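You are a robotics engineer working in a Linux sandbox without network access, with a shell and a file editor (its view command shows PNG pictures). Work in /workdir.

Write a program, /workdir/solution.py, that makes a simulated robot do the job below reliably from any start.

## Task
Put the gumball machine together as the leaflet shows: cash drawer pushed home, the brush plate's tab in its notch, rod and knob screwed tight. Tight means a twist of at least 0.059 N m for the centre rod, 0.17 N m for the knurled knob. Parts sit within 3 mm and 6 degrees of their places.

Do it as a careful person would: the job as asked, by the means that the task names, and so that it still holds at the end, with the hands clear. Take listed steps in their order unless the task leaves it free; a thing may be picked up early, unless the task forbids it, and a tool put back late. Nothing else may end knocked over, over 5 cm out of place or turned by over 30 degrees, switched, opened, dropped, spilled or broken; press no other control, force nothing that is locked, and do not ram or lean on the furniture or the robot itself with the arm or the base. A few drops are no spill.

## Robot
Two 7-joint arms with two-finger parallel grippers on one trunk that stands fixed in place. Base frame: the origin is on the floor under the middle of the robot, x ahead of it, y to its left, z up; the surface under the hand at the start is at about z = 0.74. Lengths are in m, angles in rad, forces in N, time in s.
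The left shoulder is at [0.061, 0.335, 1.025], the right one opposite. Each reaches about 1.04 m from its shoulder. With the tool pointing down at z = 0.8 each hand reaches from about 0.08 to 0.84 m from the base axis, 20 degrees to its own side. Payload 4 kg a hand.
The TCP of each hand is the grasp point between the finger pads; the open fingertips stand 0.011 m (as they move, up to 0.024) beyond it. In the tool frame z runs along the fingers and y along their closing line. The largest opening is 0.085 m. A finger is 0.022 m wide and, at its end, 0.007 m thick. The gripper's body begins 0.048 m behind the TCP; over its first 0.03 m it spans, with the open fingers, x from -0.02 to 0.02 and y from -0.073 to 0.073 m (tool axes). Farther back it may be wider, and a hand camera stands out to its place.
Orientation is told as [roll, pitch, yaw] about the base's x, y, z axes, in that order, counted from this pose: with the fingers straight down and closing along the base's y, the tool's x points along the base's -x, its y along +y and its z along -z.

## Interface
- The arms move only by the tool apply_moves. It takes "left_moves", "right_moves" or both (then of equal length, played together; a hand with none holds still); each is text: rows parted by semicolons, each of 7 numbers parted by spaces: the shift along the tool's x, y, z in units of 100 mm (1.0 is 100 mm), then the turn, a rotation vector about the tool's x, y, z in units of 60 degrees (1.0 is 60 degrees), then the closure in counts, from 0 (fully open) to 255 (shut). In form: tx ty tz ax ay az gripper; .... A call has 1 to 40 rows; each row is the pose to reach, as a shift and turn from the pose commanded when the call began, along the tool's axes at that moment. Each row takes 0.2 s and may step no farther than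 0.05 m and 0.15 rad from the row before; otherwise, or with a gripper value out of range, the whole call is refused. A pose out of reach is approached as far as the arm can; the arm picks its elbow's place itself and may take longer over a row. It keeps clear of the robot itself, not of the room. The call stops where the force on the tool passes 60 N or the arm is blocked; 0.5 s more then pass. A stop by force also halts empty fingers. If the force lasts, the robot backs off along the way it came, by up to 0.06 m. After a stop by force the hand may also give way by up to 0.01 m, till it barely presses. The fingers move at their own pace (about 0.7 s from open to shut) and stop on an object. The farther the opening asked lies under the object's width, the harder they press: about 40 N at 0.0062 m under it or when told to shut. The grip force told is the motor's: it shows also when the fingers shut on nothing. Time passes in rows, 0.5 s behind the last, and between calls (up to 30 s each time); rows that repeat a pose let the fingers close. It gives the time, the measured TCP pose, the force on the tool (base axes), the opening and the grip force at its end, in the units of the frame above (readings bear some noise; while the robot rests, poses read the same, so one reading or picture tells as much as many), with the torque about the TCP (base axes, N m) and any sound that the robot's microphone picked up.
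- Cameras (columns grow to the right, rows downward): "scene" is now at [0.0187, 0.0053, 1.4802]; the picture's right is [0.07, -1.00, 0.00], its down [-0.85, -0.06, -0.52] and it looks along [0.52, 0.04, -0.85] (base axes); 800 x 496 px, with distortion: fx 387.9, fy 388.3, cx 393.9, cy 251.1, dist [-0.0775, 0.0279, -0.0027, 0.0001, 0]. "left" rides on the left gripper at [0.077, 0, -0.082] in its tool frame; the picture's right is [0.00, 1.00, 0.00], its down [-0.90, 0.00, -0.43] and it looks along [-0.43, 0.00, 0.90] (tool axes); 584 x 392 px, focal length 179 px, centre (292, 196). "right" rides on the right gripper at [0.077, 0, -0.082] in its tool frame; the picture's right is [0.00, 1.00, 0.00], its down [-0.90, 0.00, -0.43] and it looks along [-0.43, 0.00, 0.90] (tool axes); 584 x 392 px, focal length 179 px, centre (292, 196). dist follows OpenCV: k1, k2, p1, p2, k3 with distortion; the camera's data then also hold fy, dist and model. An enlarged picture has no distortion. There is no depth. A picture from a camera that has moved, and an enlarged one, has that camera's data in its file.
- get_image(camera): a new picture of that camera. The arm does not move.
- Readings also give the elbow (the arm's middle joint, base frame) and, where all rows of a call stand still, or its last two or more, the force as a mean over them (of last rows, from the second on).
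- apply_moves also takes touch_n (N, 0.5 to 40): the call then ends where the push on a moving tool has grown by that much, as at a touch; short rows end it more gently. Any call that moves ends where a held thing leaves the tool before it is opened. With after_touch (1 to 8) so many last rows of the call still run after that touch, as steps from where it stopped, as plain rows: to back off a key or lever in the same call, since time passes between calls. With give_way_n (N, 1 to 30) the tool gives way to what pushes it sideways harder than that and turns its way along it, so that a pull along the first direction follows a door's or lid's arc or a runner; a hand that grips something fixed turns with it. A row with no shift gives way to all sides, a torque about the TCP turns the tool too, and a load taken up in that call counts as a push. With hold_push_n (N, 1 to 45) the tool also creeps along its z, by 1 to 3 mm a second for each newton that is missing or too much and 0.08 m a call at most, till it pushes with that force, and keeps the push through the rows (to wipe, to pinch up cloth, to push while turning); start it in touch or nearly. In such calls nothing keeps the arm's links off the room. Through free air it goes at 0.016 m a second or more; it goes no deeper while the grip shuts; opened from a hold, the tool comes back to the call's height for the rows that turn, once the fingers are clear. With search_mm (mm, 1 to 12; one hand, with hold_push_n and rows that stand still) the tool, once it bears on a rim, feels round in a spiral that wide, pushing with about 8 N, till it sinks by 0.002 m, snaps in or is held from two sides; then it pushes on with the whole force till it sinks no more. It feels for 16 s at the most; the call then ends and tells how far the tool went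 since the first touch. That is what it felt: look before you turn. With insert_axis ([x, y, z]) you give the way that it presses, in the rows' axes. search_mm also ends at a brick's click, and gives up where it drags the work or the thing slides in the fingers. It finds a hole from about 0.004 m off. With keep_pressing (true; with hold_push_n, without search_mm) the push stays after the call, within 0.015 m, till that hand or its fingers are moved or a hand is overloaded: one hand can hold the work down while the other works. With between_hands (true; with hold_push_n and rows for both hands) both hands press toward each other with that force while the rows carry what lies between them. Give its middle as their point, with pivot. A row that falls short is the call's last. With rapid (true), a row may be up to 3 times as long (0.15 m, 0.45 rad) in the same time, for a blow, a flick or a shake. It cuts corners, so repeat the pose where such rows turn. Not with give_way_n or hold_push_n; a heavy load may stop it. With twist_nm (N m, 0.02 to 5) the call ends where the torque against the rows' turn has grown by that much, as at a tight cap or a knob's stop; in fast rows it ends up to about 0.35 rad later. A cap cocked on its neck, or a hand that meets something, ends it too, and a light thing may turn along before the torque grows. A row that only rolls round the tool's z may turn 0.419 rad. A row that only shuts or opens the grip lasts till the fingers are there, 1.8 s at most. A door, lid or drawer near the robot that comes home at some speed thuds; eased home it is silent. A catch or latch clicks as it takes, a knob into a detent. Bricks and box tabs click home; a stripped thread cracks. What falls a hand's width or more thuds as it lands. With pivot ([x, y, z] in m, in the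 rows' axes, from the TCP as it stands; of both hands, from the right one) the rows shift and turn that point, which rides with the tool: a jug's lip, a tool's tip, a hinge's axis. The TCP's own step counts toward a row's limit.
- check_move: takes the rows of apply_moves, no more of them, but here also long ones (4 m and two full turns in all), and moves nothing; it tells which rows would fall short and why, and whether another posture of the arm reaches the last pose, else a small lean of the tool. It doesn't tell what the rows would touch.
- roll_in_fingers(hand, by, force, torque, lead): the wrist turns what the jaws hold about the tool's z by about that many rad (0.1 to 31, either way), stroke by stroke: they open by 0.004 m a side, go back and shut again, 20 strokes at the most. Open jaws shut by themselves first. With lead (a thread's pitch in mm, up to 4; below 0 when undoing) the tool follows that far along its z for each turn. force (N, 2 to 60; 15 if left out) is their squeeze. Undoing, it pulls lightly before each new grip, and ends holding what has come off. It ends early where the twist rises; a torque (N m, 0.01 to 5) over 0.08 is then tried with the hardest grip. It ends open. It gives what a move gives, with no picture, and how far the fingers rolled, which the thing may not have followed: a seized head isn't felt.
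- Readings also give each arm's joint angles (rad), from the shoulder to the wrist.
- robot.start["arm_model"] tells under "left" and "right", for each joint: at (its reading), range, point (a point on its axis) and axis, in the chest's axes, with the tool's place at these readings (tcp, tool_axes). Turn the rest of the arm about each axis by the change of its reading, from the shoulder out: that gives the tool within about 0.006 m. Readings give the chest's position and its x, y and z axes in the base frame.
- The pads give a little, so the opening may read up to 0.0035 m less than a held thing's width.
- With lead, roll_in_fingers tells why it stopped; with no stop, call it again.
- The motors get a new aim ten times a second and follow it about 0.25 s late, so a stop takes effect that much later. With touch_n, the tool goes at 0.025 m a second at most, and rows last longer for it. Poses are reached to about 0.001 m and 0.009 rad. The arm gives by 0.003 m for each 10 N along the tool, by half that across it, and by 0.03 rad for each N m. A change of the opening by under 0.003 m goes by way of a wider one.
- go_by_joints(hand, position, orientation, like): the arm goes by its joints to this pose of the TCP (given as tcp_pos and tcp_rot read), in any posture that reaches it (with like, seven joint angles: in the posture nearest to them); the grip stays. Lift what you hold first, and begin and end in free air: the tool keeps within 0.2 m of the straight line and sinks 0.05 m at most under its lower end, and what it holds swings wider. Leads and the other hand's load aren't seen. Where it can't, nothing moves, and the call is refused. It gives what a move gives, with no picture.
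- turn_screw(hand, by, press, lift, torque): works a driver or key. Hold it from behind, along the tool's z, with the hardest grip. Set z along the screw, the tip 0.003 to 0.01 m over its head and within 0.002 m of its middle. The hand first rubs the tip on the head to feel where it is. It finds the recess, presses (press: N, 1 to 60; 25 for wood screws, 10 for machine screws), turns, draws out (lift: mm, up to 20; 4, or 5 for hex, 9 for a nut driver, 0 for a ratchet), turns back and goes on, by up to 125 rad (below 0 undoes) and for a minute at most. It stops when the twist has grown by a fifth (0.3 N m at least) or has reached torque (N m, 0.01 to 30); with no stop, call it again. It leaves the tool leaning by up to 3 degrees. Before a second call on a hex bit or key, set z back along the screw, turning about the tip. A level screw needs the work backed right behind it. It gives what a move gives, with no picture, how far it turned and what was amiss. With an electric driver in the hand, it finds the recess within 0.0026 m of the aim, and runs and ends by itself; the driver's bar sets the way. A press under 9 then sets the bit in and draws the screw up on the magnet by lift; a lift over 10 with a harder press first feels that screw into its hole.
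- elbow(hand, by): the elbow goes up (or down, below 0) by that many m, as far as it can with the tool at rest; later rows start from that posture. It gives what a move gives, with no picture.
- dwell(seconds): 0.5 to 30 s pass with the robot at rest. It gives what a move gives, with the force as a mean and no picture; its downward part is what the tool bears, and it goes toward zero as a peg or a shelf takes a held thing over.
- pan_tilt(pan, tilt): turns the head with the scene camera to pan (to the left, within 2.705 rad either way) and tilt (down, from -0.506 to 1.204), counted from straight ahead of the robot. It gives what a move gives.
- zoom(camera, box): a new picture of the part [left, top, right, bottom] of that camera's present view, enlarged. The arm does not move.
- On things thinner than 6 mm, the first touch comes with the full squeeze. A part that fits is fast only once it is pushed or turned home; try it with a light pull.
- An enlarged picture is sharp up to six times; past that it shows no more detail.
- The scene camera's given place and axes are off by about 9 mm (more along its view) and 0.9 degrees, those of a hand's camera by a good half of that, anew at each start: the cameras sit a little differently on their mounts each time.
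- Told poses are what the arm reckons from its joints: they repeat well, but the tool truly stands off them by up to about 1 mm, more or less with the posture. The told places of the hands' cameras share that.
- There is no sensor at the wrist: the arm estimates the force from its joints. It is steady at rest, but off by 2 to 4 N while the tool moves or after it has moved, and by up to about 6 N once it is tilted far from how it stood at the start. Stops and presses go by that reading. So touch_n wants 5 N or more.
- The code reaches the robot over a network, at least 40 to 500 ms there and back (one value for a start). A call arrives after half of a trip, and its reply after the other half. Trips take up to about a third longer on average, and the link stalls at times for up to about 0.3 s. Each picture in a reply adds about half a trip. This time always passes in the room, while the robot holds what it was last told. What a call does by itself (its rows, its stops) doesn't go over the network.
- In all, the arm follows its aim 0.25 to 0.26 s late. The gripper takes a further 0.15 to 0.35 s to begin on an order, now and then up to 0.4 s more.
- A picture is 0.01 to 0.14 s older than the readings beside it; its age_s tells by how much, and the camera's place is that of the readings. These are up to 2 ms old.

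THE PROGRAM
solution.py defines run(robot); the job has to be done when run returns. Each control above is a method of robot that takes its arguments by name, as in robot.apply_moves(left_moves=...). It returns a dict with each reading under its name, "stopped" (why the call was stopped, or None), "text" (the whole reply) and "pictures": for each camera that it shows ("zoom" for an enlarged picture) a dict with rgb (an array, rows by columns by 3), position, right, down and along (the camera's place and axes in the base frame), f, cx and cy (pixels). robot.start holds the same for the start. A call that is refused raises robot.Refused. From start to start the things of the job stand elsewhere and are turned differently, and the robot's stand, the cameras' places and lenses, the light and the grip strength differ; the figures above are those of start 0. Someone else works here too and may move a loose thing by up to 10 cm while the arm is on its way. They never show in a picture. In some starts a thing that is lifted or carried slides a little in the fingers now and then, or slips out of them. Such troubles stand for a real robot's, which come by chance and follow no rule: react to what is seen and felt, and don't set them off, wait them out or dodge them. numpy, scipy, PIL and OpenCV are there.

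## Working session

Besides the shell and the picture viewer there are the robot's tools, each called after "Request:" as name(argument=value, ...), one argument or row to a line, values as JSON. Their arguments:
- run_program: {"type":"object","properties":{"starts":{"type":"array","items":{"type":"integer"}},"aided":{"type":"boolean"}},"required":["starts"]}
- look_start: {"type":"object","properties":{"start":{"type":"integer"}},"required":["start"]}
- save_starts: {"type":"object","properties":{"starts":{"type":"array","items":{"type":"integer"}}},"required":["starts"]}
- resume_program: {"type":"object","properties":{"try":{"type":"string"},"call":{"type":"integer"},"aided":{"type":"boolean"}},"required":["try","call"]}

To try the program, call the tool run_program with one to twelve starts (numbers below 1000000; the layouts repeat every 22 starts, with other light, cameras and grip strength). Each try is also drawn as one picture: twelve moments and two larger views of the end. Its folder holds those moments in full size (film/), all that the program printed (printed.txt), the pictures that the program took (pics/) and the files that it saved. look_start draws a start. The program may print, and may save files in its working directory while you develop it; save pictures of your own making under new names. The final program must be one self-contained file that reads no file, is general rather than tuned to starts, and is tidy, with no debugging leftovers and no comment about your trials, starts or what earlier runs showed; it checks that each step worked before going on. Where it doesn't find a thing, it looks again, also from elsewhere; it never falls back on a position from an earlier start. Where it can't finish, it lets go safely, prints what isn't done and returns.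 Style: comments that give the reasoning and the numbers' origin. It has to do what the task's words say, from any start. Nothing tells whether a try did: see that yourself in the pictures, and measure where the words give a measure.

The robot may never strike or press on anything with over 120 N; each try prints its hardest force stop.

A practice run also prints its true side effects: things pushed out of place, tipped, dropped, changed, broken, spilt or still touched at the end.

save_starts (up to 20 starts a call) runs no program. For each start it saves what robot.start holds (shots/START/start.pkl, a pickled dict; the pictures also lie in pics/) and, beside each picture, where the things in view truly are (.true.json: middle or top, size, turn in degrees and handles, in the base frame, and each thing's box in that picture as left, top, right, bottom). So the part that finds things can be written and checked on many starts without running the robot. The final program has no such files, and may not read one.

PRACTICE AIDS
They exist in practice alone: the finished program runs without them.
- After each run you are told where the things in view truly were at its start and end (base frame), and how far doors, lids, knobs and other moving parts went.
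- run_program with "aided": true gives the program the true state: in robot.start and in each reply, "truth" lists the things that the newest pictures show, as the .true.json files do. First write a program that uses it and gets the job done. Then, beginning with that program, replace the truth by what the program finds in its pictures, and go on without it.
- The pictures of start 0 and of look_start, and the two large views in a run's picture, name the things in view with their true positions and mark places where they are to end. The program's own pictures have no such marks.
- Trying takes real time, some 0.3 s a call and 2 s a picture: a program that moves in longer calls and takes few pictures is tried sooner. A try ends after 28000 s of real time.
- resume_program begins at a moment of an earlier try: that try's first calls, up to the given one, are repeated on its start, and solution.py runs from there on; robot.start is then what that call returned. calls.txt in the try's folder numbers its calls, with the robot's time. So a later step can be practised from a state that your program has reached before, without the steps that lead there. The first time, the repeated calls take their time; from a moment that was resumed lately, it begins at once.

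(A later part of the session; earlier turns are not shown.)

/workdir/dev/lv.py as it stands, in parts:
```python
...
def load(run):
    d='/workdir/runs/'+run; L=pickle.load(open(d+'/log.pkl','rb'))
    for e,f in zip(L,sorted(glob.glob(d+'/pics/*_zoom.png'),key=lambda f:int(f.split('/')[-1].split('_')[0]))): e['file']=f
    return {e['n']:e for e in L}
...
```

Request:
run_program(
  starts=[22,23,29,32],
  aided=true,
)

```text
start 22: the program ran to its end; ended at 1038 s after 297 calls; force stops 0; side effects: none; picture: runs/021_start22/film.png
truly, at the start (base frame, m): gumball machine body middle [0.649, 0.014, 0.797], turned 161.0 degrees; cash drawer middle [0.473, -0.191, 0.752], turned -130.0 degrees; dispensing wheel middle [0.516, 0.016, 0.753], turned -88.0 degrees; brush plate middle [0.476, 0.242, 0.747], turned 79.0 degrees; machine globe middle [0.61, 0.256, 0.796], turned 8.0 degrees; top ring middle [0.412, 0.029, 0.746], turned -136.0 degrees; machine lid middle [0.542, -0.306, 0.753], turned -93.0 degrees; centre rod middle [0.658, -0.124, 0.819], turned -93.0 degrees; knurled knob middle [0.751, -0.27, 0.749], turned 4.0 degrees; peg block middle [0.658, -0.124, 0.753], turned -93.0 degrees; gumball refill carton middle [0.88, -0.315, 0.89], turned -91.0 degrees
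truly, at the end (base frame, m): gumball machine body middle [0.555, 0.069, 0.797], turned 158.0 degrees; cash drawer middle [0.53, 0.072, 0.764], turned 158.0 degrees; dispensing wheel middle [0.552, 0.064, 0.831], turned -43.0 degrees; brush plate middle [0.554, 0.067, 0.836], turned 159.0 degrees; machine globe middle [0.552, 0.064, 0.89], turned -14.0 degrees; top ring middle [0.552, 0.064, 0.944], turned -39.0 degrees; machine lid middle [0.553, 0.063, 0.958], turned -59.0 degrees; centre rod middle [0.552, 0.064, 0.912], turned -51.0 degrees; knurled knob middle [0.552, 0.064, 0.98], turned 158.0 degrees; gumball refill carton middle [0.88, -0.315, 0.89], turned -91.0 degrees; toffee carton middle [0.88, 0.425, 0.89], turned -93.0 degrees
] F [-1.7 -0.9  5.2]
[196 500s]   rolled (13.998, False) z 205.8
[197 560s]   rolled (13.998, False) z 203.5
[198 621s]   rolled (9.617, True) z 203.0
[199 632s]   rolled (0.017, True) z 203.0
[203 637s]   check rod m 0.83/1.00 lean 0.0 err [ 0.2 -0.5  0. ] y-0.2 tt0
[205 642s] GRASP globe left h -0.14 t 0.00 cost 0.00
[209 650s]   grasp globe m 0.48/1.00 lean 0.0 err [ 0.3 -0.   0. ] tt0
[212 655s]   opening 50.5
[213 657s]   MOVED globe [ 0.  1. 36.] yaw 0.0 tilt 0
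[216 664s]   look_in_hand globe m 0.65/0.58 lean 0.1 err [-0.3 -0.4  0.6] tt0
[218 666s]   sight body m 0.52/1.00 lean 0.0 err [-0.2  0.1  0. ] y-1.0 tt0
[221 676s]   lowered short 0.6 off [-0.4  0.1] F [0.9 1.9 2.8]
[225 681s]   check globe m 0.46/1.00 lean 0.0 err [ 0.8 -0.   0. ] tt0
[227 686s] GRASP ring left h -2.22 t 0.00 cost 0.11
[231 696s]   grasp ring m 0.84/1.00 lean 0.0 err [-0.   0.1  0. ] tt0
[234 702s]   opening 58.9
[235 703s]   MOVED ring [ 0.  0. 35.] yaw 0.0 tilt 0
[238 712s]   look_in_hand ring m 0.75/0.71 lean 0.2 err [-0.1 -0.1  0.2] tt0
[240 714s]   sight globe m 0.46/0.78 lean 0.0 err [ 0.7 -0.4  0. ] tt0
[243 720s]   lowered short 0.2 off [-0.8  0.5] F [0.5 0.9 3.6]
[247 725s]   check ring m 0.73/1.00 lean 0.0 err [ 0.1  0.  -0.5] tt0
[249 729s] GRASP lid right h 0.06 t 0.00 cost 0.00
[253 738s]   grasp lid m 0.87/1.00 lean 0.0 err [-0.4  0.3  0. ] tt0
[256 743s]   opening 22.0
[257 745s]   MOVED lid [ 0.  0. 35.] yaw 0.0 tilt 0
[260 751s]   look_in_hand lid m 0.80/0.77 lean 0.3 err [-0.1  0.3  0.3] tt0
[262 753s]   sight rod m 0.60/1.00 lean 0.0 err [ 0.2 -0.4  0. ] y-0.9 tt0
[264 760s]   lowered short -0.1 off [ 0.4 -0.2] F [-1.8  0.4  5.8]
[268 764s]   check lid m 0.82/1.00 lean 0.0 err [-0.4  0.6  0. ] tt0
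[270 769s] GRASP knob right h 2.49 t 0.00 cost 0.29
[275 785s]   grasp knob m 0.69/1.00 lean 0.0 err [0.3 0.4 0. ] tt0
[278 790s]   opening 24.3
[279 791s]   MOVED knob [ 0.  0. 36.] yaw 0.0 tilt 0
[283 805s]   look_in_hand knob m 0.55/0.68 lean 0.1 err [-0.6  0.3  0.1] tt0
[285 807s]   sight lid m 0.83/1.00 lean 0.0 err [-0.4  0.4  0. ] tt0
[287 811s]   lowered short -0.3 off [-0.4  0.1] F [-1.8 -0.3  4.1]
[288 872s]   rolled (13.998, False) z 261.7
[289 932s]   rolled (13.963, False) z 260.1
[290 1002s]   rolled (10.524, False) z 259.2
[291 1015s]   rolled (0.297, True) z 259.3
[292 1027s]   rolled (0.017, True) z 259.6
[296 1033s]   check knob m 0.64/1.00 lean 0.0 err [ 0.2 -0.2  0. ] tt0
The gumball machine is put together.
[297 1038s] END real 1758s cpu 30s

start 23: the program ran to its end; ended at 1315 s after 515 calls; force stops 0; side effects: none; picture: runs/021_start23/film.png
truly, at the start (base frame, m): gumball machine body middle [0.656, 0.186, 0.797], turned 36.0 degrees; cash drawer middle [0.794, -0.173, 0.752], turned 28.0 degrees; dispensing wheel middle [0.82, 0.109, 0.753], turned -153.0 degrees; brush plate middle [0.539, 0.417, 0.747], turned -106.0 degrees; machine globe middle [0.704, 0.433, 0.796], turned -161.0 degrees; top ring middle [0.494, -0.059, 0.746], turned -124.0 degrees; machine lid middle [0.564, -0.193, 0.753], turned 100.0 degrees; centre rod middle [0.658, -0.033, 0.819], turned -120.0 degrees; knurled knob middle [0.496, -0.136, 0.749], turned 2.0 degrees; peg block middle [0.658, -0.033, 0.753], turned -120.0 degrees
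truly, at the end (base frame, m): gumball machine body middle [0.656, 0.186, 0.797], turned 36.0 degrees; cash drawer middle [0.672, 0.205, 0.764], turned 35.0 degrees; dispensing wheel middle [0.653, 0.191, 0.831], turned -131.0 degrees; brush plate middle [0.655, 0.189, 0.836], turned 36.0 degrees; machine globe middle [0.654, 0.19, 0.89], turned 177.0 degrees; top ring middle [0.654, 0.19, 0.947], turned -92.0 degrees; machine lid middle [0.564, -0.193, 0.753], turned 100.0 degrees; centre rod middle [0.653, 0.19, 0.912], turned -102.0 degrees; knurled knob middle [0.496, -0.136, 0.749], turned 2.0 degrees; gumball refill carton middle [0.93, -0.265, 0.89], turned -91.0 degrees
7 -0.3] F [-0.1  0.1  3. ]
[232 701s]   check globe m 0.45/1.00 lean 0.0 err [ 0.1 -0.4  0. ] tt0
[234 704s] GRASP ring left h -0.74 t 0.00 cost 0.00
[238 714s]   grasp ring m 0.87/1.00 lean 0.0 err [ 0.6 -0.1  0. ] tt0
[241 720s]   opening 58.9
[242 721s]   MOVED ring [ 1.  0. 35.] yaw 0.0 tilt 0
[245 728s]   look_in_hand ring m 0.72/0.82 lean 0.3 err [ 0.8 -0.4  0.1] tt0
[247 730s]   sight globe m 0.45/0.83 lean 0.0 err [ 0.5 -0.4  0. ] tt0
[250 737s]   lowered short 3.6 off [-0.2  0. ] F [-0.4  0.   0.8]
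[254 741s]   look_in_hand ring m 0.72/0.82 lean 0.2 err [ 0.1 -0.2 -0.3] tt0
[256 742s]   sight globe m 0.47/0.81 lean 0.0 err [ 0.3 -0.4  0. ] tt0
[259 749s]   lowered short 3.5 off [0.  0.1] F [ 0.1 -0.6  1.3]
[263 753s]   look_in_hand ring m 0.71/0.82 lean 0.1 err [0.5 0.3 0.7] tt0
[265 755s]   sight globe m 0.45/0.81 lean 0.0 err [ 0.4 -0.4  0. ] tt0
[268 761s]   lowered short -0.7 off [-0.2  0.3] F [ 0.1 -0.5  3.1]
[272 766s]   check ring m 0.41/1.00 lean 0.0 err [ 0.4 -0.3  0.5] tt6
Trying again: the ring does not sit right.
[274 770s] GRASP ring left h -0.24 t 0.00 cost 0.00
[278 776s]   grasp ring m 0.37/1.00 lean 0.0 err [ 0.4 -0.4  0.5] tt6
Trying again: the ring is no longer where it was.
[283 784s]   inspect body m 0.23/1.00 lean 0.0 err [ 1.4 -0.6  0. ] y-0.1 tt0
[283 784s]   inspected body False 
[283 784s] HUNT body
[324 876s]   inspect body m 0.09/0.93 lean 0.0 err [-11.4  17.8   0. ] y-150.7 tt0
[324 876s]   inspected body False 
Trying again: the body is not to be found.
[342 920s]   inspect body m 0.23/1.00 lean 0.0 err [ 1.3 -0.7  0. ] y-0.1 tt0
[342 920s]   inspected body False 
[342 920s] HUNT body
[383 1012s]   inspect body m 0.08/0.76 lean 0.0 err [-13.8  25.6   0. ] y-2.9 tt0
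[383 1012s]   inspected body False 
Trying again: the body is not to be found.
[401 1054s]   inspect body m 0.21/1.00 lean 0.0 err [0.7 0.7 0. ] y-0.1 tt0
[401 1054s]   inspected body False 
[401 1054s] HUNT body
Trying again: the body is not to be found.
[457 1179s]   inspect body m 0.20/1.00 lean 0.0 err [0.7 0.8 0. ] y-0.2 tt0
[457 1179s]   inspected body False 
[457 1179s] HUNT body
[481 1229s]   inspect body m 0.35/1.00 lean 0.0 err [ 1.4 -0.2  0. ] y-0.2 tt0
[481 1229s]   inspected body False 
[501 1279s]   inspect body m 0.07/0.75 lean 0.0 err [-11.6  24.2   0. ] y-4.3 tt0
[501 1279s]   inspected body False 
Trying again: the body is not to be found.
Giving up: too many steps have failed. Not done: ring, lid, knob.
[515 1315s] END real 1640s cpu 87s

start 29: the program ran to its end; ended at 1085 s after 377 calls; force stops 0; side effects: none; picture: runs/021_start29/film.png
truly, at the start (base frame, m): gumball machine body middle [0.684, 0.108, 0.797], turned -165.0 degrees; cash drawer middle [0.526, -0.26, 0.752], turned -168.0 degrees; dispensing wheel middle [0.573, 0.243, 0.753], turned -96.0 degrees; brush plate middle [0.759, 0.365, 0.747], turned -161.0 degrees; machine globe middle [0.842, 0.196, 0.796], turned 93.0 degrees; top ring middle [0.501, 0.073, 0.746], turned -71.0 degrees; machine lid middle [0.676, -0.243, 0.753], turned -135.0 degrees; centre rod middle [0.821, -0.032, 0.819], turned -101.0 degrees; knurled knob middle [0.577, -0.04, 0.749], turned -1.0 degrees
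truly, at the end (base frame, m): gumball machine body middle [0.629, 0.055, 0.797], turned -164.0 degrees; cash drawer middle [0.608, 0.043, 0.764], turned -164.0 degrees; dispensing wheel middle [0.631, 0.05, 0.831], turned -113.0 degrees; brush plate middle [0.631, 0.052, 0.836], turned -164.0 degrees; machine globe middle [0.631, 0.05, 0.89], turned 78.0 degrees; top ring middle [0.631, 0.05, 0.944], turned -89.0 degrees; machine lid middle [0.631, 0.05, 0.958], turned -111.0 degrees; centre rod middle [0.631, 0.05, 0.912], turned -115.0 degrees; knurled knob middle [0.631, 0.05, 0.98], turned -32.0 degrees; gumball refill carton middle [0.93, -0.265, 0.89], turned -91.0 degrees
t 0.30
[273 709s]   grasp globe m 0.49/1.00 lean 0.0 err [-0.5 -0.2  0. ] tt0
[276 713s]   opening 50.5
[277 714s]   MOVED globe [ 0.  0. 36.] yaw 0.0 tilt 0
[280 721s]   look_in_hand globe m 0.65/0.53 lean 0.5 err [-0.2 -0.1  0.8] tt0
[282 722s]   sight body m 0.56/1.00 lean 0.0 err [0.3 0.5 0. ] y-0.3 tt0
[285 732s]   lowered short 1.0 off [0.4 0.4] F [0.4 0.7 3.2]
[289 736s]   check globe m 0.42/1.00 lean 0.0 err [-0.1  0.1  0. ] tt0
[291 740s] GRASP ring left h -0.08 t 0.00 cost 0.00
[295 748s]   grasp ring m 0.84/1.00 lean 0.0 err [0.1 0.2 0. ] tt0
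[298 752s]   opening 59.2
[299 754s]   MOVED ring [ 0.  0. 35.] yaw 0.0 tilt 0
[302 759s]   look_in_hand ring m 0.71/0.69 lean 0.0 err [ 0.  -0.   0.4] tt0
[304 761s]   sight globe m 0.47/0.77 lean 0.0 err [ 0.1 -0.1  0. ] tt0
[307 766s]   lowered short 0.4 off [ 0.1 -0.1] F [-1.5 -0.6  3.6]
[311 770s]   check ring m 0.71/1.00 lean 0.0 err [ 0.1 -0.  -0.5] tt0
[313 774s] GRASP lid right h 0.15 t 0.15 cost 0.30
[317 782s]   grasp lid m 0.83/1.00 lean 0.0 err [0.8 0.  0. ] tt0
[320 786s]   opening 21.7
[321 787s]   MOVED lid [-1. -1. 35.] yaw 0.0 tilt 0
[324 793s]   look_in_hand lid m 0.77/0.69 lean 0.3 err [ 0.9 -0.6 -0.1] tt0
[326 795s]   sight rod m 0.58/1.00 lean 0.0 err [ 1.1 -0.5  0. ] y0.5 tt0
[328 801s]   lowered short -0.0 off [-0.4  0.3] F [ 0.  -2.6  2.2]
[332 805s]   check lid m 0.81/1.00 lean 0.0 err [ 0.9  0.  -0. ] tt0
[334 809s] ASIDE knob
[334 809s] GRASP knob left h -2.13 t -0.30 cost 0.85
[339 823s]   grasp knob m 0.65/1.00 lean 0.0 err [0.2 0.3 0. ] tt0
[342 828s]   opening 24.8
[343 829s]   MOVED knob [ 0.  0. 36.] yaw 0.0 tilt 0
[346 832s]   look_in_hand knob m 0.57/0.71 lean 0.1 err [-0.5  0.3  0.2] tt0
[348 836s]   lowered short -0.0 off [ 0.5 -0.6] F [-1.8 -0.7  3.4]
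[352 844s] GRASP knob left h -1.31 t 0.00 cost 0.02
[357 856s]   grasp knob m 0.67/1.00 lean 0.0 err [ 0.5 -0.   0. ] tt0
[360 860s]   opening 24.8
[361 861s]   MOVED knob [ 0.  0. 36.] yaw 0.0 tilt 1
[364 869s]   look_in_hand knob m 0.51/0.71 lean 0.3 err [-0.5  0.4 -0.4] tt1
[366 871s]   sight lid m 0.82/1.00 lean 0.0 err [ 0.3 -0.2 -0. ] tt0
[368 874s]   lowered short -0.6 off [-0.5 -0.1] F [-0.4 -1.8  1.8]
[369 935s]   rolled (13.998, False) z 262.5
[370 995s]   rolled (13.963, False) z 261.5
[371 1064s]   rolled (10.28, True) z 260.5
[372 1077s]   rolled (0.035, True) z 260.7
[376 1081s]   check knob m 0.70/1.00 lean 0.0 err [ 0.2 -0.7  0. ] tt0
The gumball machine is put together.
[377 1084s] END real 1730s cpu 37s

start 32: the program ran to its end; ended at 1410 s after 591 calls; force stops 0; side effects: gm knob on the floor; picture: runs/021_start32/film.png
truly, at the start (base frame, m): gumball machine body middle [0.661, -0.055, 0.797], turned 38.0 degrees; cash drawer middle [0.445, -0.314, 0.752], turned 66.0 degrees; dispensing wheel middle [0.68, 0.111, 0.753], turned 69.0 degrees; brush plate middle [0.832, 0.214, 0.747], turned 22.0 degrees; machine globe middle [0.914, -0.014, 0.796], turned 120.0 degrees; top ring middle [0.745, -0.201, 0.746], turned -24.0 degrees; machine lid middle [0.534, -0.129, 0.753], turned 52.0 degrees; centre rod middle [0.567, -0.257, 0.819], turned -100.0 degrees; knurled knob middle [0.585, 0.027, 0.749], turned 91.0 degrees; peg block middle [0.567, -0.257, 0.753], turned -100.0 degrees; gumball refill carton middle [0.612, -0.562, 0.89], turned -136.0 degrees; gumball refill carton middle [0.612, -0.562, 0.79], turned -132.0 degrees
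truly, at the end (base frame, m): gumball machine body middle [0.573, -0.072, 0.797], turned 36.0 degrees; cash drawer middle [0.589, -0.053, 0.764], turned 36.0 degrees; dispensing wheel middle [0.57, -0.066, 0.831], turned 45.0 degrees; brush plate middle [0.572, -0.069, 0.836], turned 36.0 degrees; machine globe middle [0.57, -0.067, 0.89], turned 81.0 degrees; top ring middle [0.57, -0.067, 0.944], turned -7.0 degrees; machine lid middle [0.569, -0.067, 0.958], turned 128.0 degrees; centre rod middle [0.569, -0.067, 0.912], turned -55.0 degrees; knurled knob middle [0.341, 0.596, 0.009], turned 38.0 degrees; gumball refill carton middle [0.612, -0.562, 0.89], turned -136.0 degrees
.0 err [0.1 0.4 0. ] tt0
[377 943s]   lowered short 0.2 off [ 0.5 -0.1] F [-0.3 -0.9  3.1]
[381 947s]   check ring m 0.70/1.00 lean 0.0 err [-0.5 -0.7 -0.5] tt0
[383 951s] GRASP lid right h 0.09 t 0.00 cost 0.00
[387 959s]   grasp lid m 0.87/1.00 lean 0.0 err [-0.5 -0.3  0. ] tt0
[390 964s]   opening 21.6
[391 965s]   MOVED lid [ 0.  0. 35.] yaw 0.0 tilt 0
[394 970s]   look_in_hand lid m 0.81/0.78 lean 0.3 err [-0.3 -0.8 -0.1] tt0
[396 971s]   sight rod m 0.43/1.00 lean 0.0 err [-0.3 -0.3  0. ] y-27.2 tt0
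[398 978s]   lowered short -0.4 off [ 0.4 -0.4] F [0.1 0.2 4.1]
[402 982s]   check lid m 0.79/1.00 lean 0.0 err [-0.1 -0.7  0. ] tt0
[404 986s] ASIDE knob
[404 986s] GRASP knob left h 1.27 t -0.30 cost 1.14
[408 995s]   grasp knob m 0.63/1.00 lean 0.0 err [0.9 0.2 0. ] tt0
[411 1000s]   opening 24.4
[412 1001s]   MOVED knob [ 0. -1. 36.] yaw 0.0 tilt 0
[415 1004s]   look_in_hand knob m 0.60/0.66 lean 4.1 err [1.  0.8 1.1] tt4
[417 1008s]   lowered short -0.0 off [ 0.5 -0.4] F [-0.6 -1.5  0.9]
[421 1017s] GRASP knob right h 0.64 t 0.00 cost 0.00
[425 1025s]   grasp knob m 0.63/1.00 lean 0.0 err [-0.6  0.3  0. ] tt0
[428 1030s]   opening 24.8
[429 1031s]   MOVED knob [ 0.  0. 36.] yaw 0.0 tilt 1
[430 1033s]   ! apply_moves stopped in row 8 (right hand): the held thing left the tool; the commanded pose is now the measured one []
Trying again: the knob has slipped out of the fingers.
[435 1047s]   inspect knob m 0.07/1.00 lean 0.0 err [  185.3 -1164.    740. ] tt0
[435 1047s]   inspected knob False 
[438 1056s]   inspect knob m 0.01/1.00 lean 0.0 err [ 270.7 -524.2  740. ] tt0
[438 1056s]   inspected knob False 
[438 1056s] HUNT knob
Trying again: the knob is not to be found.
[487 1170s]   inspect knob m 0.03/1.00 lean 0.0 err [ 264.9 -501.7  740. ] tt0
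[487 1170s]   inspected knob False 
[487 1170s] HUNT knob
[499 1190s]   inspect knob m 0.35/1.00 lean 0.0 err [ 273.7 -607.1  740. ] tt0
[499 1190s]   inspected knob False 
Trying again: the knob is not to be found.
[540 1290s]   inspect knob m 0.09/1.00 lean 0.0 err [  186.1 -1164.5   740. ] tt0
[540 1290s]   inspected knob False 
[543 1300s]   inspect knob m 0.02/1.00 lean 0.0 err [ 271.1 -526.   740. ] tt0
[543 1300s]   inspected knob False 
[543 1300s] HUNT knob
[549 1309s]   inspect knob m 0.38/1.00 lean 0.0 err [ 275.  -606.9  740. ] tt0
[549 1309s]   inspected knob False 
Trying again: the knob is not to be found.
Giving up: too many steps have failed. Not done: knob.
[591 1410s] END real 1832s cpu 64s
```

```bash
cd /workdir; for s in 22 23 29 32; do echo == $s; grep -v "MOVED.*3[456]\.\]" runs/021_start$s/printed.txt | grep -n "Trying\|lowered\|pressed\|MOVED\|!\|gap\|lean [1-9]\|tt[1-9]\|rolled\|ASIDE\|SLIDE\|PUT" | cut -c1-150 | head -42; done
```

```text
== 22
12:[42 104s]   MOVED wheel [-29. -70.   0.] yaw -2.0 tilt 0
17:[85 214s] SLIDE [-100.   60.]
21:[93 231s]   MOVED body [-94.  55.   0.] yaw -2.0 tilt 0
29:[125 299s]   drawer_gap body m 0.57/1.00 lean 0.0 err [-0.5 -0.   0. ] y-0.8 tt0
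30:[125 299s]   drawer_gap drawer m 0.64/1.00 lean 0.0 err [-0.1  0.2  0. ] y-0.8 tt0
31:[125 299s]   gap 26.9
32:[129 311s]   MOVED drawer [ 25. -10.   0.] yaw -1.0 tilt 0
33:[134 319s]   drawer_gap body m 0.55/1.00 lean 0.0 err [-0.3 -0.1  0. ] y-0.5 tt0
34:[134 319s]   drawer_gap drawer m 0.74/1.00 lean 0.0 err [-0.4  0.1  0. ] y0.5 tt0
35:[134 319s]   gap 0.4
41:[151 355s]   lowered short 0.0 off [-0.2  0.5] F [-0.3  0.4  3.7]
48:[172 397s]   lowered short -0.4 off [-0.6  0.5] F [0.  0.  2.1]
49:[174 404s]   lowered short -0.2 off [0.  0.6] F [-2.4 -0.6  4.9]
56:[195 441s]   lowered short 0.6 off [ 0.1 -0.3] F [-1.7 -0.9  5.2]
57:[196 500s]   rolled (13.998, False) z 205.8
58:[197 560s]   rolled (13.998, False) z 203.5
59:[198 621s]   rolled (9.617, True) z 203.0
60:[199 632s]   rolled (0.017, True) z 203.0
67:[221 676s]   lowered short 0.6 off [-0.4  0.1] F [0.9 1.9 2.8]
74:[243 720s]   lowered short 0.2 off [-0.8  0.5] F [0.5 0.9 3.6]
81:[264 760s]   lowered short -0.1 off [ 0.4 -0.2] F [-1.8  0.4  5.8]
88:[287 811s]   lowered short -0.3 off [-0.4  0.1] F [-1.8 -0.3  4.1]
89:[288 872s]   rolled (13.998, False) z 261.7
90:[289 932s]   rolled (13.963, False) z 260.1
91:[290 1002s]   rolled (10.524, False) z 259.2
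92:[291 1015s]   rolled (0.297, True) z 259.3
93:[292 1027s]   rolled (0.017, True) z 259.6
== 23
15:[82 204s] ASIDE drawer
20:[95 239s]   lowered short 0.1 off [0.5 0.3] F [-2.  -0.8  3.8]
26:[122 292s]   drawer_gap body m 0.45/0.98 lean 0.0 err [ 0.7 -0.4  0. ] y-0.6 tt0
27:[122 292s]   drawer_gap drawer m 0.63/1.00 lean 0.0 err [0.7 0.2 0. ] y-0.6 tt0
28:[122 292s]   gap 26.1
29:[126 305s]   MOVED drawer [-21. -15.   0.] yaw -1.0 tilt 0
30:[131 314s]   drawer_gap body m 0.56/0.98 lean 0.0 err [ 0.9 -0.5  0. ] y-0.6 tt0
31:[131 314s]   drawer_gap drawer m 0.72/1.00 lean 0.0 err [1.2 0.2 0. ] y0.4 tt0
32:[131 314s]   gap 0.6
38:[148 348s]   lowered short 0.0 off [0.6 0.5] F [ 0.9 -1.5  3.9]
45:[169 389s]   lowered short 0.1 off [-0.1  0.6] F [0.6 0.1 1.8]
46:[171 396s]   lowered short 0.1 off [0.7 0.4] F [ 2.8 -0.5  4.6]
53:[192 434s]   lowered short 0.6 off [-0.3  0. ] F [-0.5  1.   4. ]
57:[202 508s]   rolled (13.998, False) z 207.7
58:[203 567s]   MOVED rod [ 0.  0. -3.] yaw -82.0 tilt 0
59:[203 567s]   rolled (13.998, False) z 205.5
60:[204 619s]   rolled (8.919, True) z 204.6
61:[205 633s]   rolled (0.506, True) z 204.8
62:[206 653s]   rolled (0.035, True) z 205.2
69:[228 696s]   lowered short 0.7 off [ 0.7 -0.3] F [-0.1  0.1  3. ]
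76:[250 737s]   lowered short 3.6 off [-0.2  0. ] F [-0.4  0.   0.8]
79:[259 749s]   lowered short 3.5 off [0.  0.1] F [ 0.1 -0.6  1.3]
82:[268 761s]   lowered short -0.7 off [-0.2  0.3] F [ 0.1 -0.5  3.1]
83:[272 766s]   check ring m 0.41/1.00 lean 0.0 err [ 0.4 -0.3  0.5] tt6
84:Trying again: the ring does not sit right.
86:[278 776s]   grasp ring m 0.37/1.00 lean 0.0 err [ 0.4 -0.4  0.5] tt6
87:Trying again: the ring is no longer where it was.
93:Trying again: the body is not to be found.
99:Trying again: the body is not to be found.
103:Trying again: the body is not to be found.
111:Trying again: the body is not to be found.
== 29
16:[84 193s] ASIDE ring
21:[98 221s]   lowered short 0.0 off [0.6 0.4] F [ 0.5 -0.3  3.3]
22:[102 231s] SLIDE [-60. -60.]
26:[110 246s]   MOVED body [-55. -53.   0.] yaw 1.0 tilt 0
27:Trying again: the left arm was stopped: the arm fell short.
28:Trying again: the left arm was stopped: the arm fell short.
36:[142 304s]   drawer_gap body m 0.44/1.00 lean 0.0 err [1.4 0.5 0. ] y0.1 tt0
37:[142 304s]   drawer_gap drawer m 0.69/1.00 lean 0.0 err [0.4 0.  0. ] y0.1 tt0
38:[142 304s]   gap 26.6
39:[146 315s]   MOVED drawer [25.  8.  0.] yaw 0.0 tilt 0
40:[151 323s]   drawer_gap body m 0.48/1.00 lean 0.0 err [1.  0.7 0. ] y-0.0 tt0
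41:[151 323s]   drawer_gap drawer m 0.66/1.00 lean 0.0 err [ 0.2 -0.2  0. ] y-0.0 tt0
42:[151 323s]   gap 0.3
48:[168 353s]   lowered short -0.1 off [0.2 0.1] F [-0.8 -1.3  3.9]
55:[189 386s]   lowered short -0.3 off [0.8 0.2] F [-0.2 -2.3  0.9]
56:[191 392s]   lowered short 0.1 off [0.5 0.3] F [-2.4 -0.6  4.9]
62:Trying again: the rod does not show in the fingers.
63:[208 420s] PUT BACK rod
65:[213 428s]   lowered short -0.4 off [ 0.  -0.2] F [ 1.6 -1.6  3. ]
71:[232 460s]   lowered short 0.5 off [-0.2 -0.5] F [ 0.6 -3.1  2.9]
75:[243 540s]   rolled (13.998, False) z 206.5
76:[244 600s]   MOVED rod [ 0.  0. -3.] yaw -82.0 tilt 0
77:[244 600s]   rolled (13.998, False) z 204.2
78:[245 653s]   rolled (8.919, True) z 203.1
79:[246 664s]   rolled (0.017, True) z 203.3
81:[252 675s] ASIDE globe
86:[265 696s]   lowered short 0.1 off [-0.7  0.6] F [-2.6 -1.8  0.6]
92:[285 732s]   lowered short 1.0 off [0.4 0.4] F [0.4 0.7 3.2]
99:[307 766s]   lowered short 0.4 off [ 0.1 -0.1] F [-1.5 -0.6  3.6]
106:[328 801s]   lowered short -0.0 off [-0.4  0.3] F [ 0.  -2.6  2.2]
108:[334 809s] ASIDE knob
113:[348 836s]   lowered short -0.0 off [ 0.5 -0.6] F [-1.8 -0.7  3.4]
117:[364 869s]   look_in_hand knob m 0.51/0.71 lean 0.3 err [-0.5  0.4 -0.4] tt1
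119:[368 874s]   lowered short -0.6 off [-0.5 -0.1] F [-0.4 -1.8  1.8]
120:[369 935s]   rolled (13.998, False) z 262.5
121:[370 995s]   rolled (13.963, False) z 261.5
122:[371 1064s]   rolled (10.28, True) z 260.5
123:[372 1077s]   rolled (0.035, True) z 260.7
== 32
12:Trying again: the views of the left camera disagree.
18:[110 266s] SLIDE [-20. -20.]
22:[118 282s]   MOVED body [-15. -15.   0.] yaw -3.0 tilt 0
25:[125 295s] ASIDE lid
30:[138 321s]   lowered short -0.2 off [-0.3 -0.3] F [-0.6  0.4  2.4]
31:[142 330s] SLIDE [-80.   0.]
35:[150 345s]   MOVED body [-73.  -2.   0.] yaw 1.0 tilt 0
43:[179 393s]   look_in_hand drawer m 0.54/0.07 lean 0.3 err [0.3 1.8 0.8] y-0.7 tt1
45:[191 411s]   drawer_gap body m 0.63/1.00 lean 0.0 err [-0.7  0.6  0. ] y0.4 tt0
46:[191 411s]   drawer_gap drawer m 0.58/1.00 lean 0.0 err [-0.1  0.9  0. ] y0.4 tt0
47:[191 411s]   gap 25.6
48:[195 422s]   MOVED drawer [-20. -15.   1.] yaw 0.0 tilt 0
49:[200 430s]   drawer_gap body m 0.64/1.00 lean 0.0 err [-0.4  0.6  0. ] y0.5 tt0
50:[200 430s]   drawer_gap drawer m 0.69/1.00 lean 0.0 err [-0.2  1.2  0. ] y0.5 tt0
51:[200 430s]   gap 0.5
55:[211 451s]   ! apply_moves stopped in row 8 (left hand): the held thing left the tool; the commanded pose is now the measured one []
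56:Trying again: the wheel has slipped out of the fingers.
61:[227 477s]   look_in_hand wheel m 0.69/0.73 lean 0.4 err [0.6 0.5 0.1] tt1
63:[231 485s]   lowered short -0.0 off [ 0.4 -0. ] F [-2.5 -3.4  3.1]
65:[237 494s] ASIDE plate
70:[250 515s]   lowered short -0.0 off [1.1 1. ] F [-0.5 -1.1  0.2]
76:[269 547s]   lowered short 0.1 off [1.3 0.5] F [-0.3 -2.  -1.2]
77:[271 554s]   lowered short 0.2 off [1.2 0.2] F [-1.  -4.9  2.2]
82:[285 577s]   MOVED rod [ 0.  0. 16.] yaw -1.0 tilt 0
85:[292 586s]   lowered short 13.4 off [0.5 1.3] F [0.8 0.2 0.3]
86:[293 603s]   pressed, foot z 120.4
87:[297 606s]   look_in_hand rod m 0.62/0.73 lean 7.1 err [-9.9 -4.3 -1.6] y-6.6 tt8
89:[301 611s]   lowered short 1.7 off [-1.8 -1. ] F [0.8 0.3 0.9]
90:[302 625s]   ! apply_moves stopped in row 2 (right hand): it sank and bears again, or is held from two sides; the commanded pose is now the measure
91:[302 625s]   pressed, foot z 106.6
95:[313 705s]   rolled (13.998, False) z 205.3
96:[314 767s]   MOVED rod [ 0.  0. -3.] yaw 278.0 tilt 0
97:[314 767s]   rolled (13.998, False) z 203.7
98:[315 820s]   rolled (8.936, True) z 202.4
99:[316 831s]   rolled (0.0, True) z 202.5
101:[322 842s] ASIDE globe
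106:[335 866s]   lowered short 0.7 off [ 0.6 -0.1] F [ 1.6 -3.8  3.6]
112:[355 904s]   lowered short 0.3 off [ 0.4 -0.5] F [-1.  -0.8  2.1]
119:[377 943s]   lowered short 0.2 off [ 0.5 -0.1] F [-0.3 -0.9  3.1]
126:[398 978s]   lowered short -0.4 off [ 0.4 -0.4] F [0.1 0.2 4.1]
128:[404 986s] ASIDE knob
132:[415 1004s]   look_in_hand knob m 0.60/0.66 lean 4.1 err [1.  0.8 1.1] tt4
```

```bash
cd /workdir; python3 dev/lv.py 021_start32 3 408 415 425 435; cp pics/m1.png pics/m2.png; python3 dev/lv.py 021_start23 3 232 247 263 272 278 283
```

```text
(no output)
```

View /workdir/pics/m1.png

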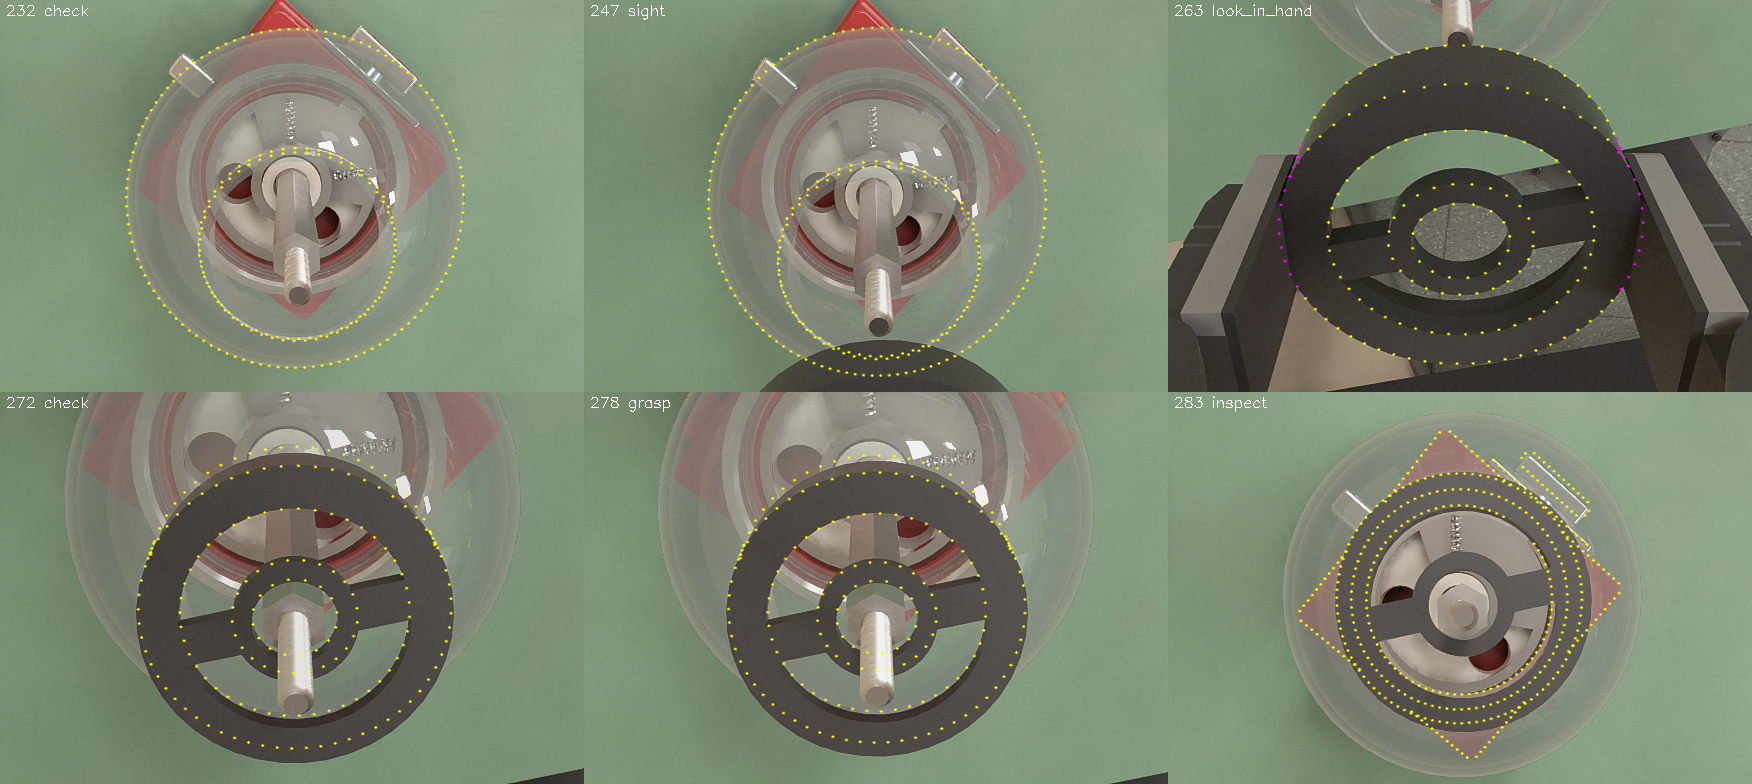

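View /workdir/pics/m2.png

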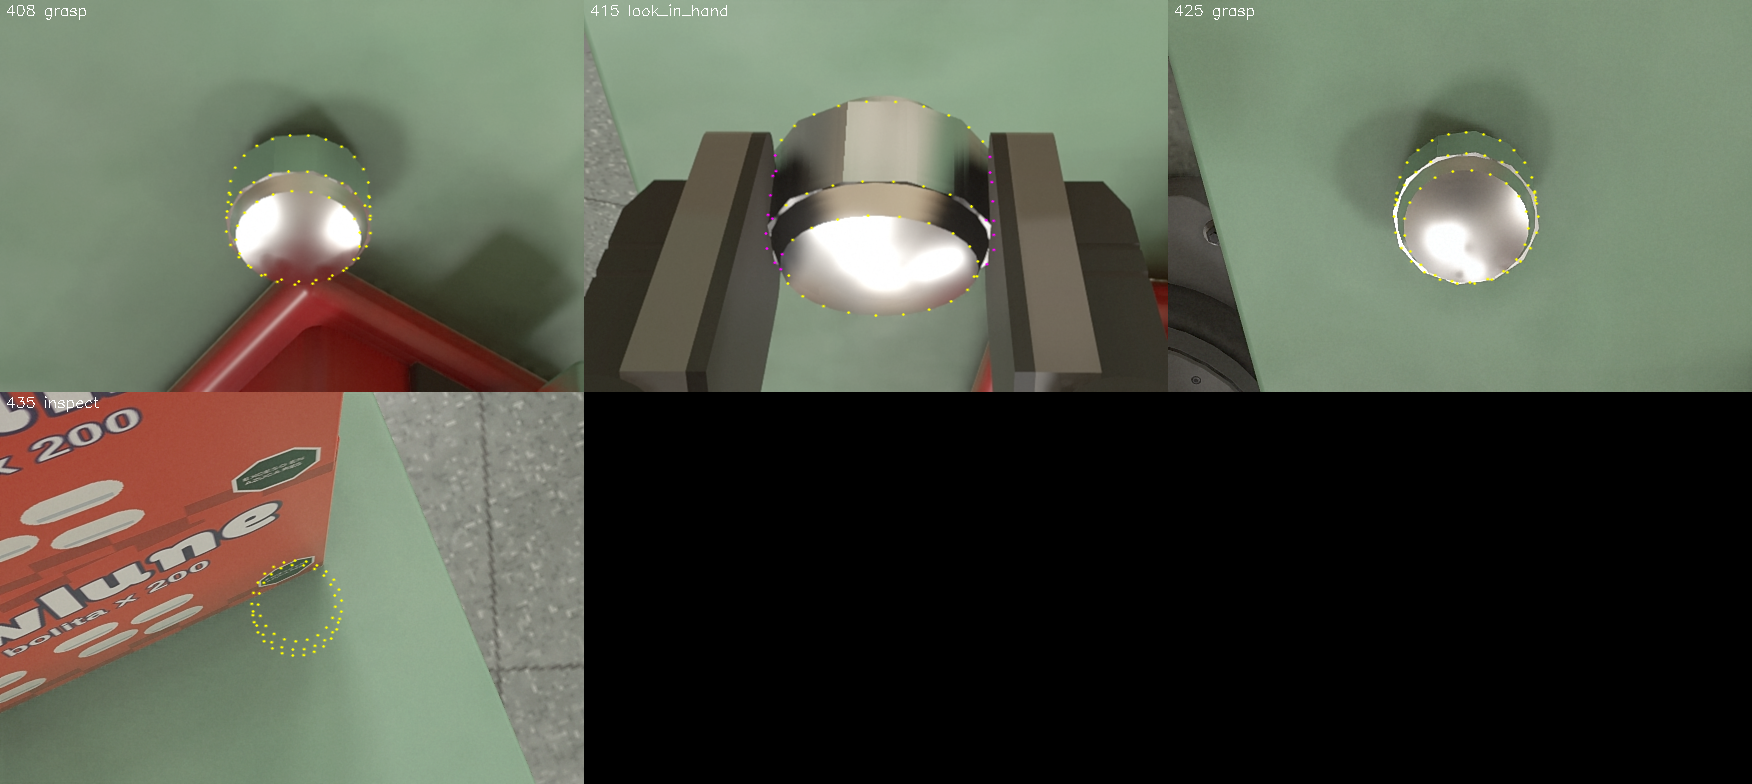

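```bash
cd /workdir; grep -v "MOVED.*3[456]\.\]" runs/021_start32/printed.txt | sed -n '1,24p;50,92p' | cut -c1-170; sed -n '207,214p;426,434p' runs/021_start32/calls.txt; ls runs/021_start32/film; python3 - <<'E'
import pickle
L=pickle.load(open('/workdir/runs/021_start32/log.pkl','rb'))
for e in L:
    if e['n'] in range(200,226) or e['n'] in range(420,440):
        print(e['n'],e['cam'],[(t['name'],t['centre'],t.get('tilt')) for t in e['truth'] if t['name'].split()[-1] in (('wheel',) if e['n']<300 else ('knob',))])
E
```

```text
[10 30s]   inspect body m 0.76/1.00 lean 0.0 err [6.  4.2 9.6] y89.5 tt0
[10 30s]   inspected body True err [6.  4.2 0. ] y-0.5 tt0
[13 35s]   inspect block m 0.96/1.00 lean 0.0 err [ 7.7  2.3 10.4] y-0.4 tt0
[16 38s]   inspect lid m 0.92/1.00 lean 0.0 err [7.1 3.6 9.3] tt0
[19 42s]   inspect wheel m 0.90/1.00 lean 0.0 err [ 1.   7.5 11.5] tt0
[22 48s]   inspect drawer m 0.83/1.00 lean 0.0 err [ 8.6  1.7 10.4] y-0.4 tt0
[26 61s]   inspect ring m 0.85/1.00 lean 0.0 err [-3.5 -0.7  5.2] tt0
[30 72s]   inspect plate m 0.69/1.00 lean 0.0 err [-2.7  6.1 10.5] y-141.1 tt0
[30 72s]   inspected plate True err [-2.7  6.1  0. ] y-0.6 tt0
[34 85s]   inspect globe m 0.61/1.00 lean 0.0 err [-4.3 -1.7  5.9] tt0
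[37 90s]   inspect knob m 0.43/1.00 lean 0.0 err [ -1.8  -3.3 -10.9] tt0
Trying again: the views of the left camera disagree.
[65 157s]   inspect body m 0.77/1.00 lean 0.0 err [6.1 4.  9.7] y-0.4 tt0
[65 157s]   inspected body True err [6.1 4.  0. ] y-0.4 tt0
[87 204s] calibrated left [ 5.5  1.7 10.2  5.7  5.2 -5.8]
[107 259s] calibrated right [-1.2 -2.7  5.7  7.9  2.4 -1.8]
[109 266s] scene [-1.4 -2.5 14.1 -0.1  1.9 -1.3] | body [0.4 0.4 0. ] y-0.2 rod [ 1.3 -0.3  0. ] y-0.0 block [ 1.3 -0.3  0. ] y-0.0 lid [1.  0.4 0. ] wheel [1.2 0.6 0. ] 
[110 266s] SLIDE [-20. -20.]
[110 266s] GRASP body right h 0.45 t 0.00 cost 0.00
[114 276s]   grasp body m 0.53/0.95 lean 0.0 err [-0.9 -0.1  0. ] y0.3 tt0
[117 280s]   opening 14.0
[118 282s]   MOVED body [-15. -15.   0.] yaw -3.0 tilt 0
[123 288s]   inspect body m 0.63/1.00 lean 0.0 err [-0.2 -0.5  0. ] y-0.4 tt0
[123 288s]   inspected body True err [-0.2 -0.5  0. ] y-0.4 tt0
[200 430s]   drawer_gap drawer m 0.69/1.00 lean 0.0 err [-0.2  1.2  0. ] y0.5 tt0
[200 430s]   gap 0.5
[202 435s] GRASP wheel left h -0.35 t 0.00 cost 0.00
[206 443s]   grasp wheel m 0.90/1.00 lean 0.0 err [0.9 0.3 0. ] tt0
[209 448s]   opening 24.0
[211 451s]   ! apply_moves stopped in row 8 (left hand): the held thing left the tool; the commanded pose is now the measured one []
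Trying again: the wheel has slipped out of the fingers.
[216 461s]   inspect wheel m 0.88/1.00 lean 0.0 err [1.3 1.  0. ] tt0
[216 461s] GRASP wheel left h -0.33 t 0.00 cost 0.00
[220 466s]   grasp wheel m 0.90/1.00 lean 0.0 err [0.7 1.1 0. ] tt0
[223 471s]   opening 23.6
[227 477s]   look_in_hand wheel m 0.69/0.73 lean 0.4 err [0.6 0.5 0.1] tt1
[229 479s]   sight body m 0.69/0.75 lean 0.0 err [0.8 0.9 0. ] y0.1 tt0
[231 485s]   lowered short -0.0 off [ 0.4 -0. ] F [-2.5 -3.4  3.1]
[235 489s]   check wheel m 0.83/1.00 lean 0.0 err [0.6 0.8 0. ] tt0
[237 494s] ASIDE plate
[237 494s] GRASP plate left h 0.38 t 0.30 cost 1.61
[241 502s]   grasp plate m 0.86/1.00 lean 0.0 err [1.  0.8 0. ] y-0.2 tt0
[244 506s]   opening 31.2
[248 511s]   look_in_hand plate m 0.81/0.73 lean 0.2 err [0.9 0.6 0.2] y0.3 tt0
[250 515s]   lowered short -0.0 off [1.1 1. ] F [-0.5 -1.1  0.2]
[254 523s] GRASP plate left h -1.34 t 0.00 cost 0.05
[258 530s]   grasp plate m 0.92/1.00 lean 0.0 err [0.3 1.  0. ] y0.3 tt0
[261 535s]   opening 32.8
[265 541s]   look_in_hand plate m 0.59/0.67 lean 0.2 err [0.1 0.9 0.3] y-0.2 tt0
[267 543s]   sight body m 0.68/0.75 lean 0.0 err [0.6 0.9 0. ] y0.1 tt0
[269 547s]   lowered short 0.1 off [1.3 0.5] F [-0.3 -2.  -1.2]
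[271 554s]   lowered short 0.2 off [1.2 0.2] F [-1.  -4.9  2.2]
[275 558s]   check plate m 0.70/1.00 lean 0.0 err [0.4 1.1 0. ] y-0.1 tt0
[277 563s] GRASP rod right h -0.17 t 0.00 cost 0.01
[281 570s]   grasp rod m 0.77/1.00 lean 0.0 err [-0.4 -0.3  0. ] y-1.2 tt0
[284 576s]   opening 12.0
[285 577s]   MOVED rod [ 0.  0. 16.] yaw -1.0 tilt 0
[288 582s]   look_in_hand rod m 0.54/0.61 lean 0.6 err [-1.4 -0.3 19.4] y-3.5 tt0
[290 583s]   sight body m 0.64/0.96 lean 0.0 err [-0.2  0.1  0. ] y0.1 tt0
[292 586s]   lowered short 13.4 off [0.5 1.3] F [0.8 0.2 0.3]
[293 603s]   pressed, foot z 120.4
[297 606s]   look_in_hand rod m 0.62/0.73 lean 7.1 err [-9.9 -4.3 -1.6] y-6.6 tt8
[299 608s]   sight body m 0.67/0.98 lean 0.0 err [-0.5  0.2  0. ] y-0.1 tt0
[301 611s]   lowered short 1.7 off [-1.8 -1. ] F [0.8 0.3 0.9]
[302 625s]   ! apply_moves stopped in row 2 (right hand): it sank and bears again, or is held from two sides; the commanded pose is now the measured one []
[302 625s]   pressed, foot z 106.6
[304 628s] GRASP rod left h -0.67 t 0.00 cost 0.00
207 444.2 s apply_moves
208 445.8 s apply_moves
209 447.5 s apply_moves
210 448.7 s apply_moves
211 450.8 s apply_moves
212 455.4 s apply_moves
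213 455.5 s zoom
214 460.0 s apply_moves
426 1026.5 s apply_moves
427 1028.1 s apply_moves
428 1030.0 s apply_moves
429 1031.2 s apply_moves
430 1033.3 s apply_moves
431 1038.5 s apply_moves
432 1038.6 s zoom
433 1046.3 s apply_moves
434 1047.4 s dwell
00_0s.png
01_41s.png
02_84s.png
03_129s.png
04_193s.png
05_280s.png
06_446s.png
07_625s.png
08_913s.png
09_1072s.png
10_1260s.png
11_1410s.png
200 right [('dispensing wheel', [0.68, 0.111, 0.753], 0)]
202 scene [('dispensing wheel', [0.68, 0.111, 0.753], 0)]
206 left [('dispensing wheel', [0.68, 0.111, 0.753], 0)]
213 scene [('dispensing wheel', [0.684, 0.122, 0.753], 0)]
216 left [('dispensing wheel', [0.684, 0.122, 0.753], 0)]
220 left [('dispensing wheel', [0.684, 0.122, 0.753], 0)]
421 scene [('knurled knob', [0.62, 0.079, 0.749], 0)]
425 right [('knurled knob', [0.62, 0.079, 0.749], 0)]
432 scene [('knurled knob', [0.341, 0.596, 0.009], 0)]
435 right [('knurled knob', [0.341, 0.596, 0.009], 0)]
438 right [('knurled knob', [0.341, 0.596, 0.009], 0)]
```

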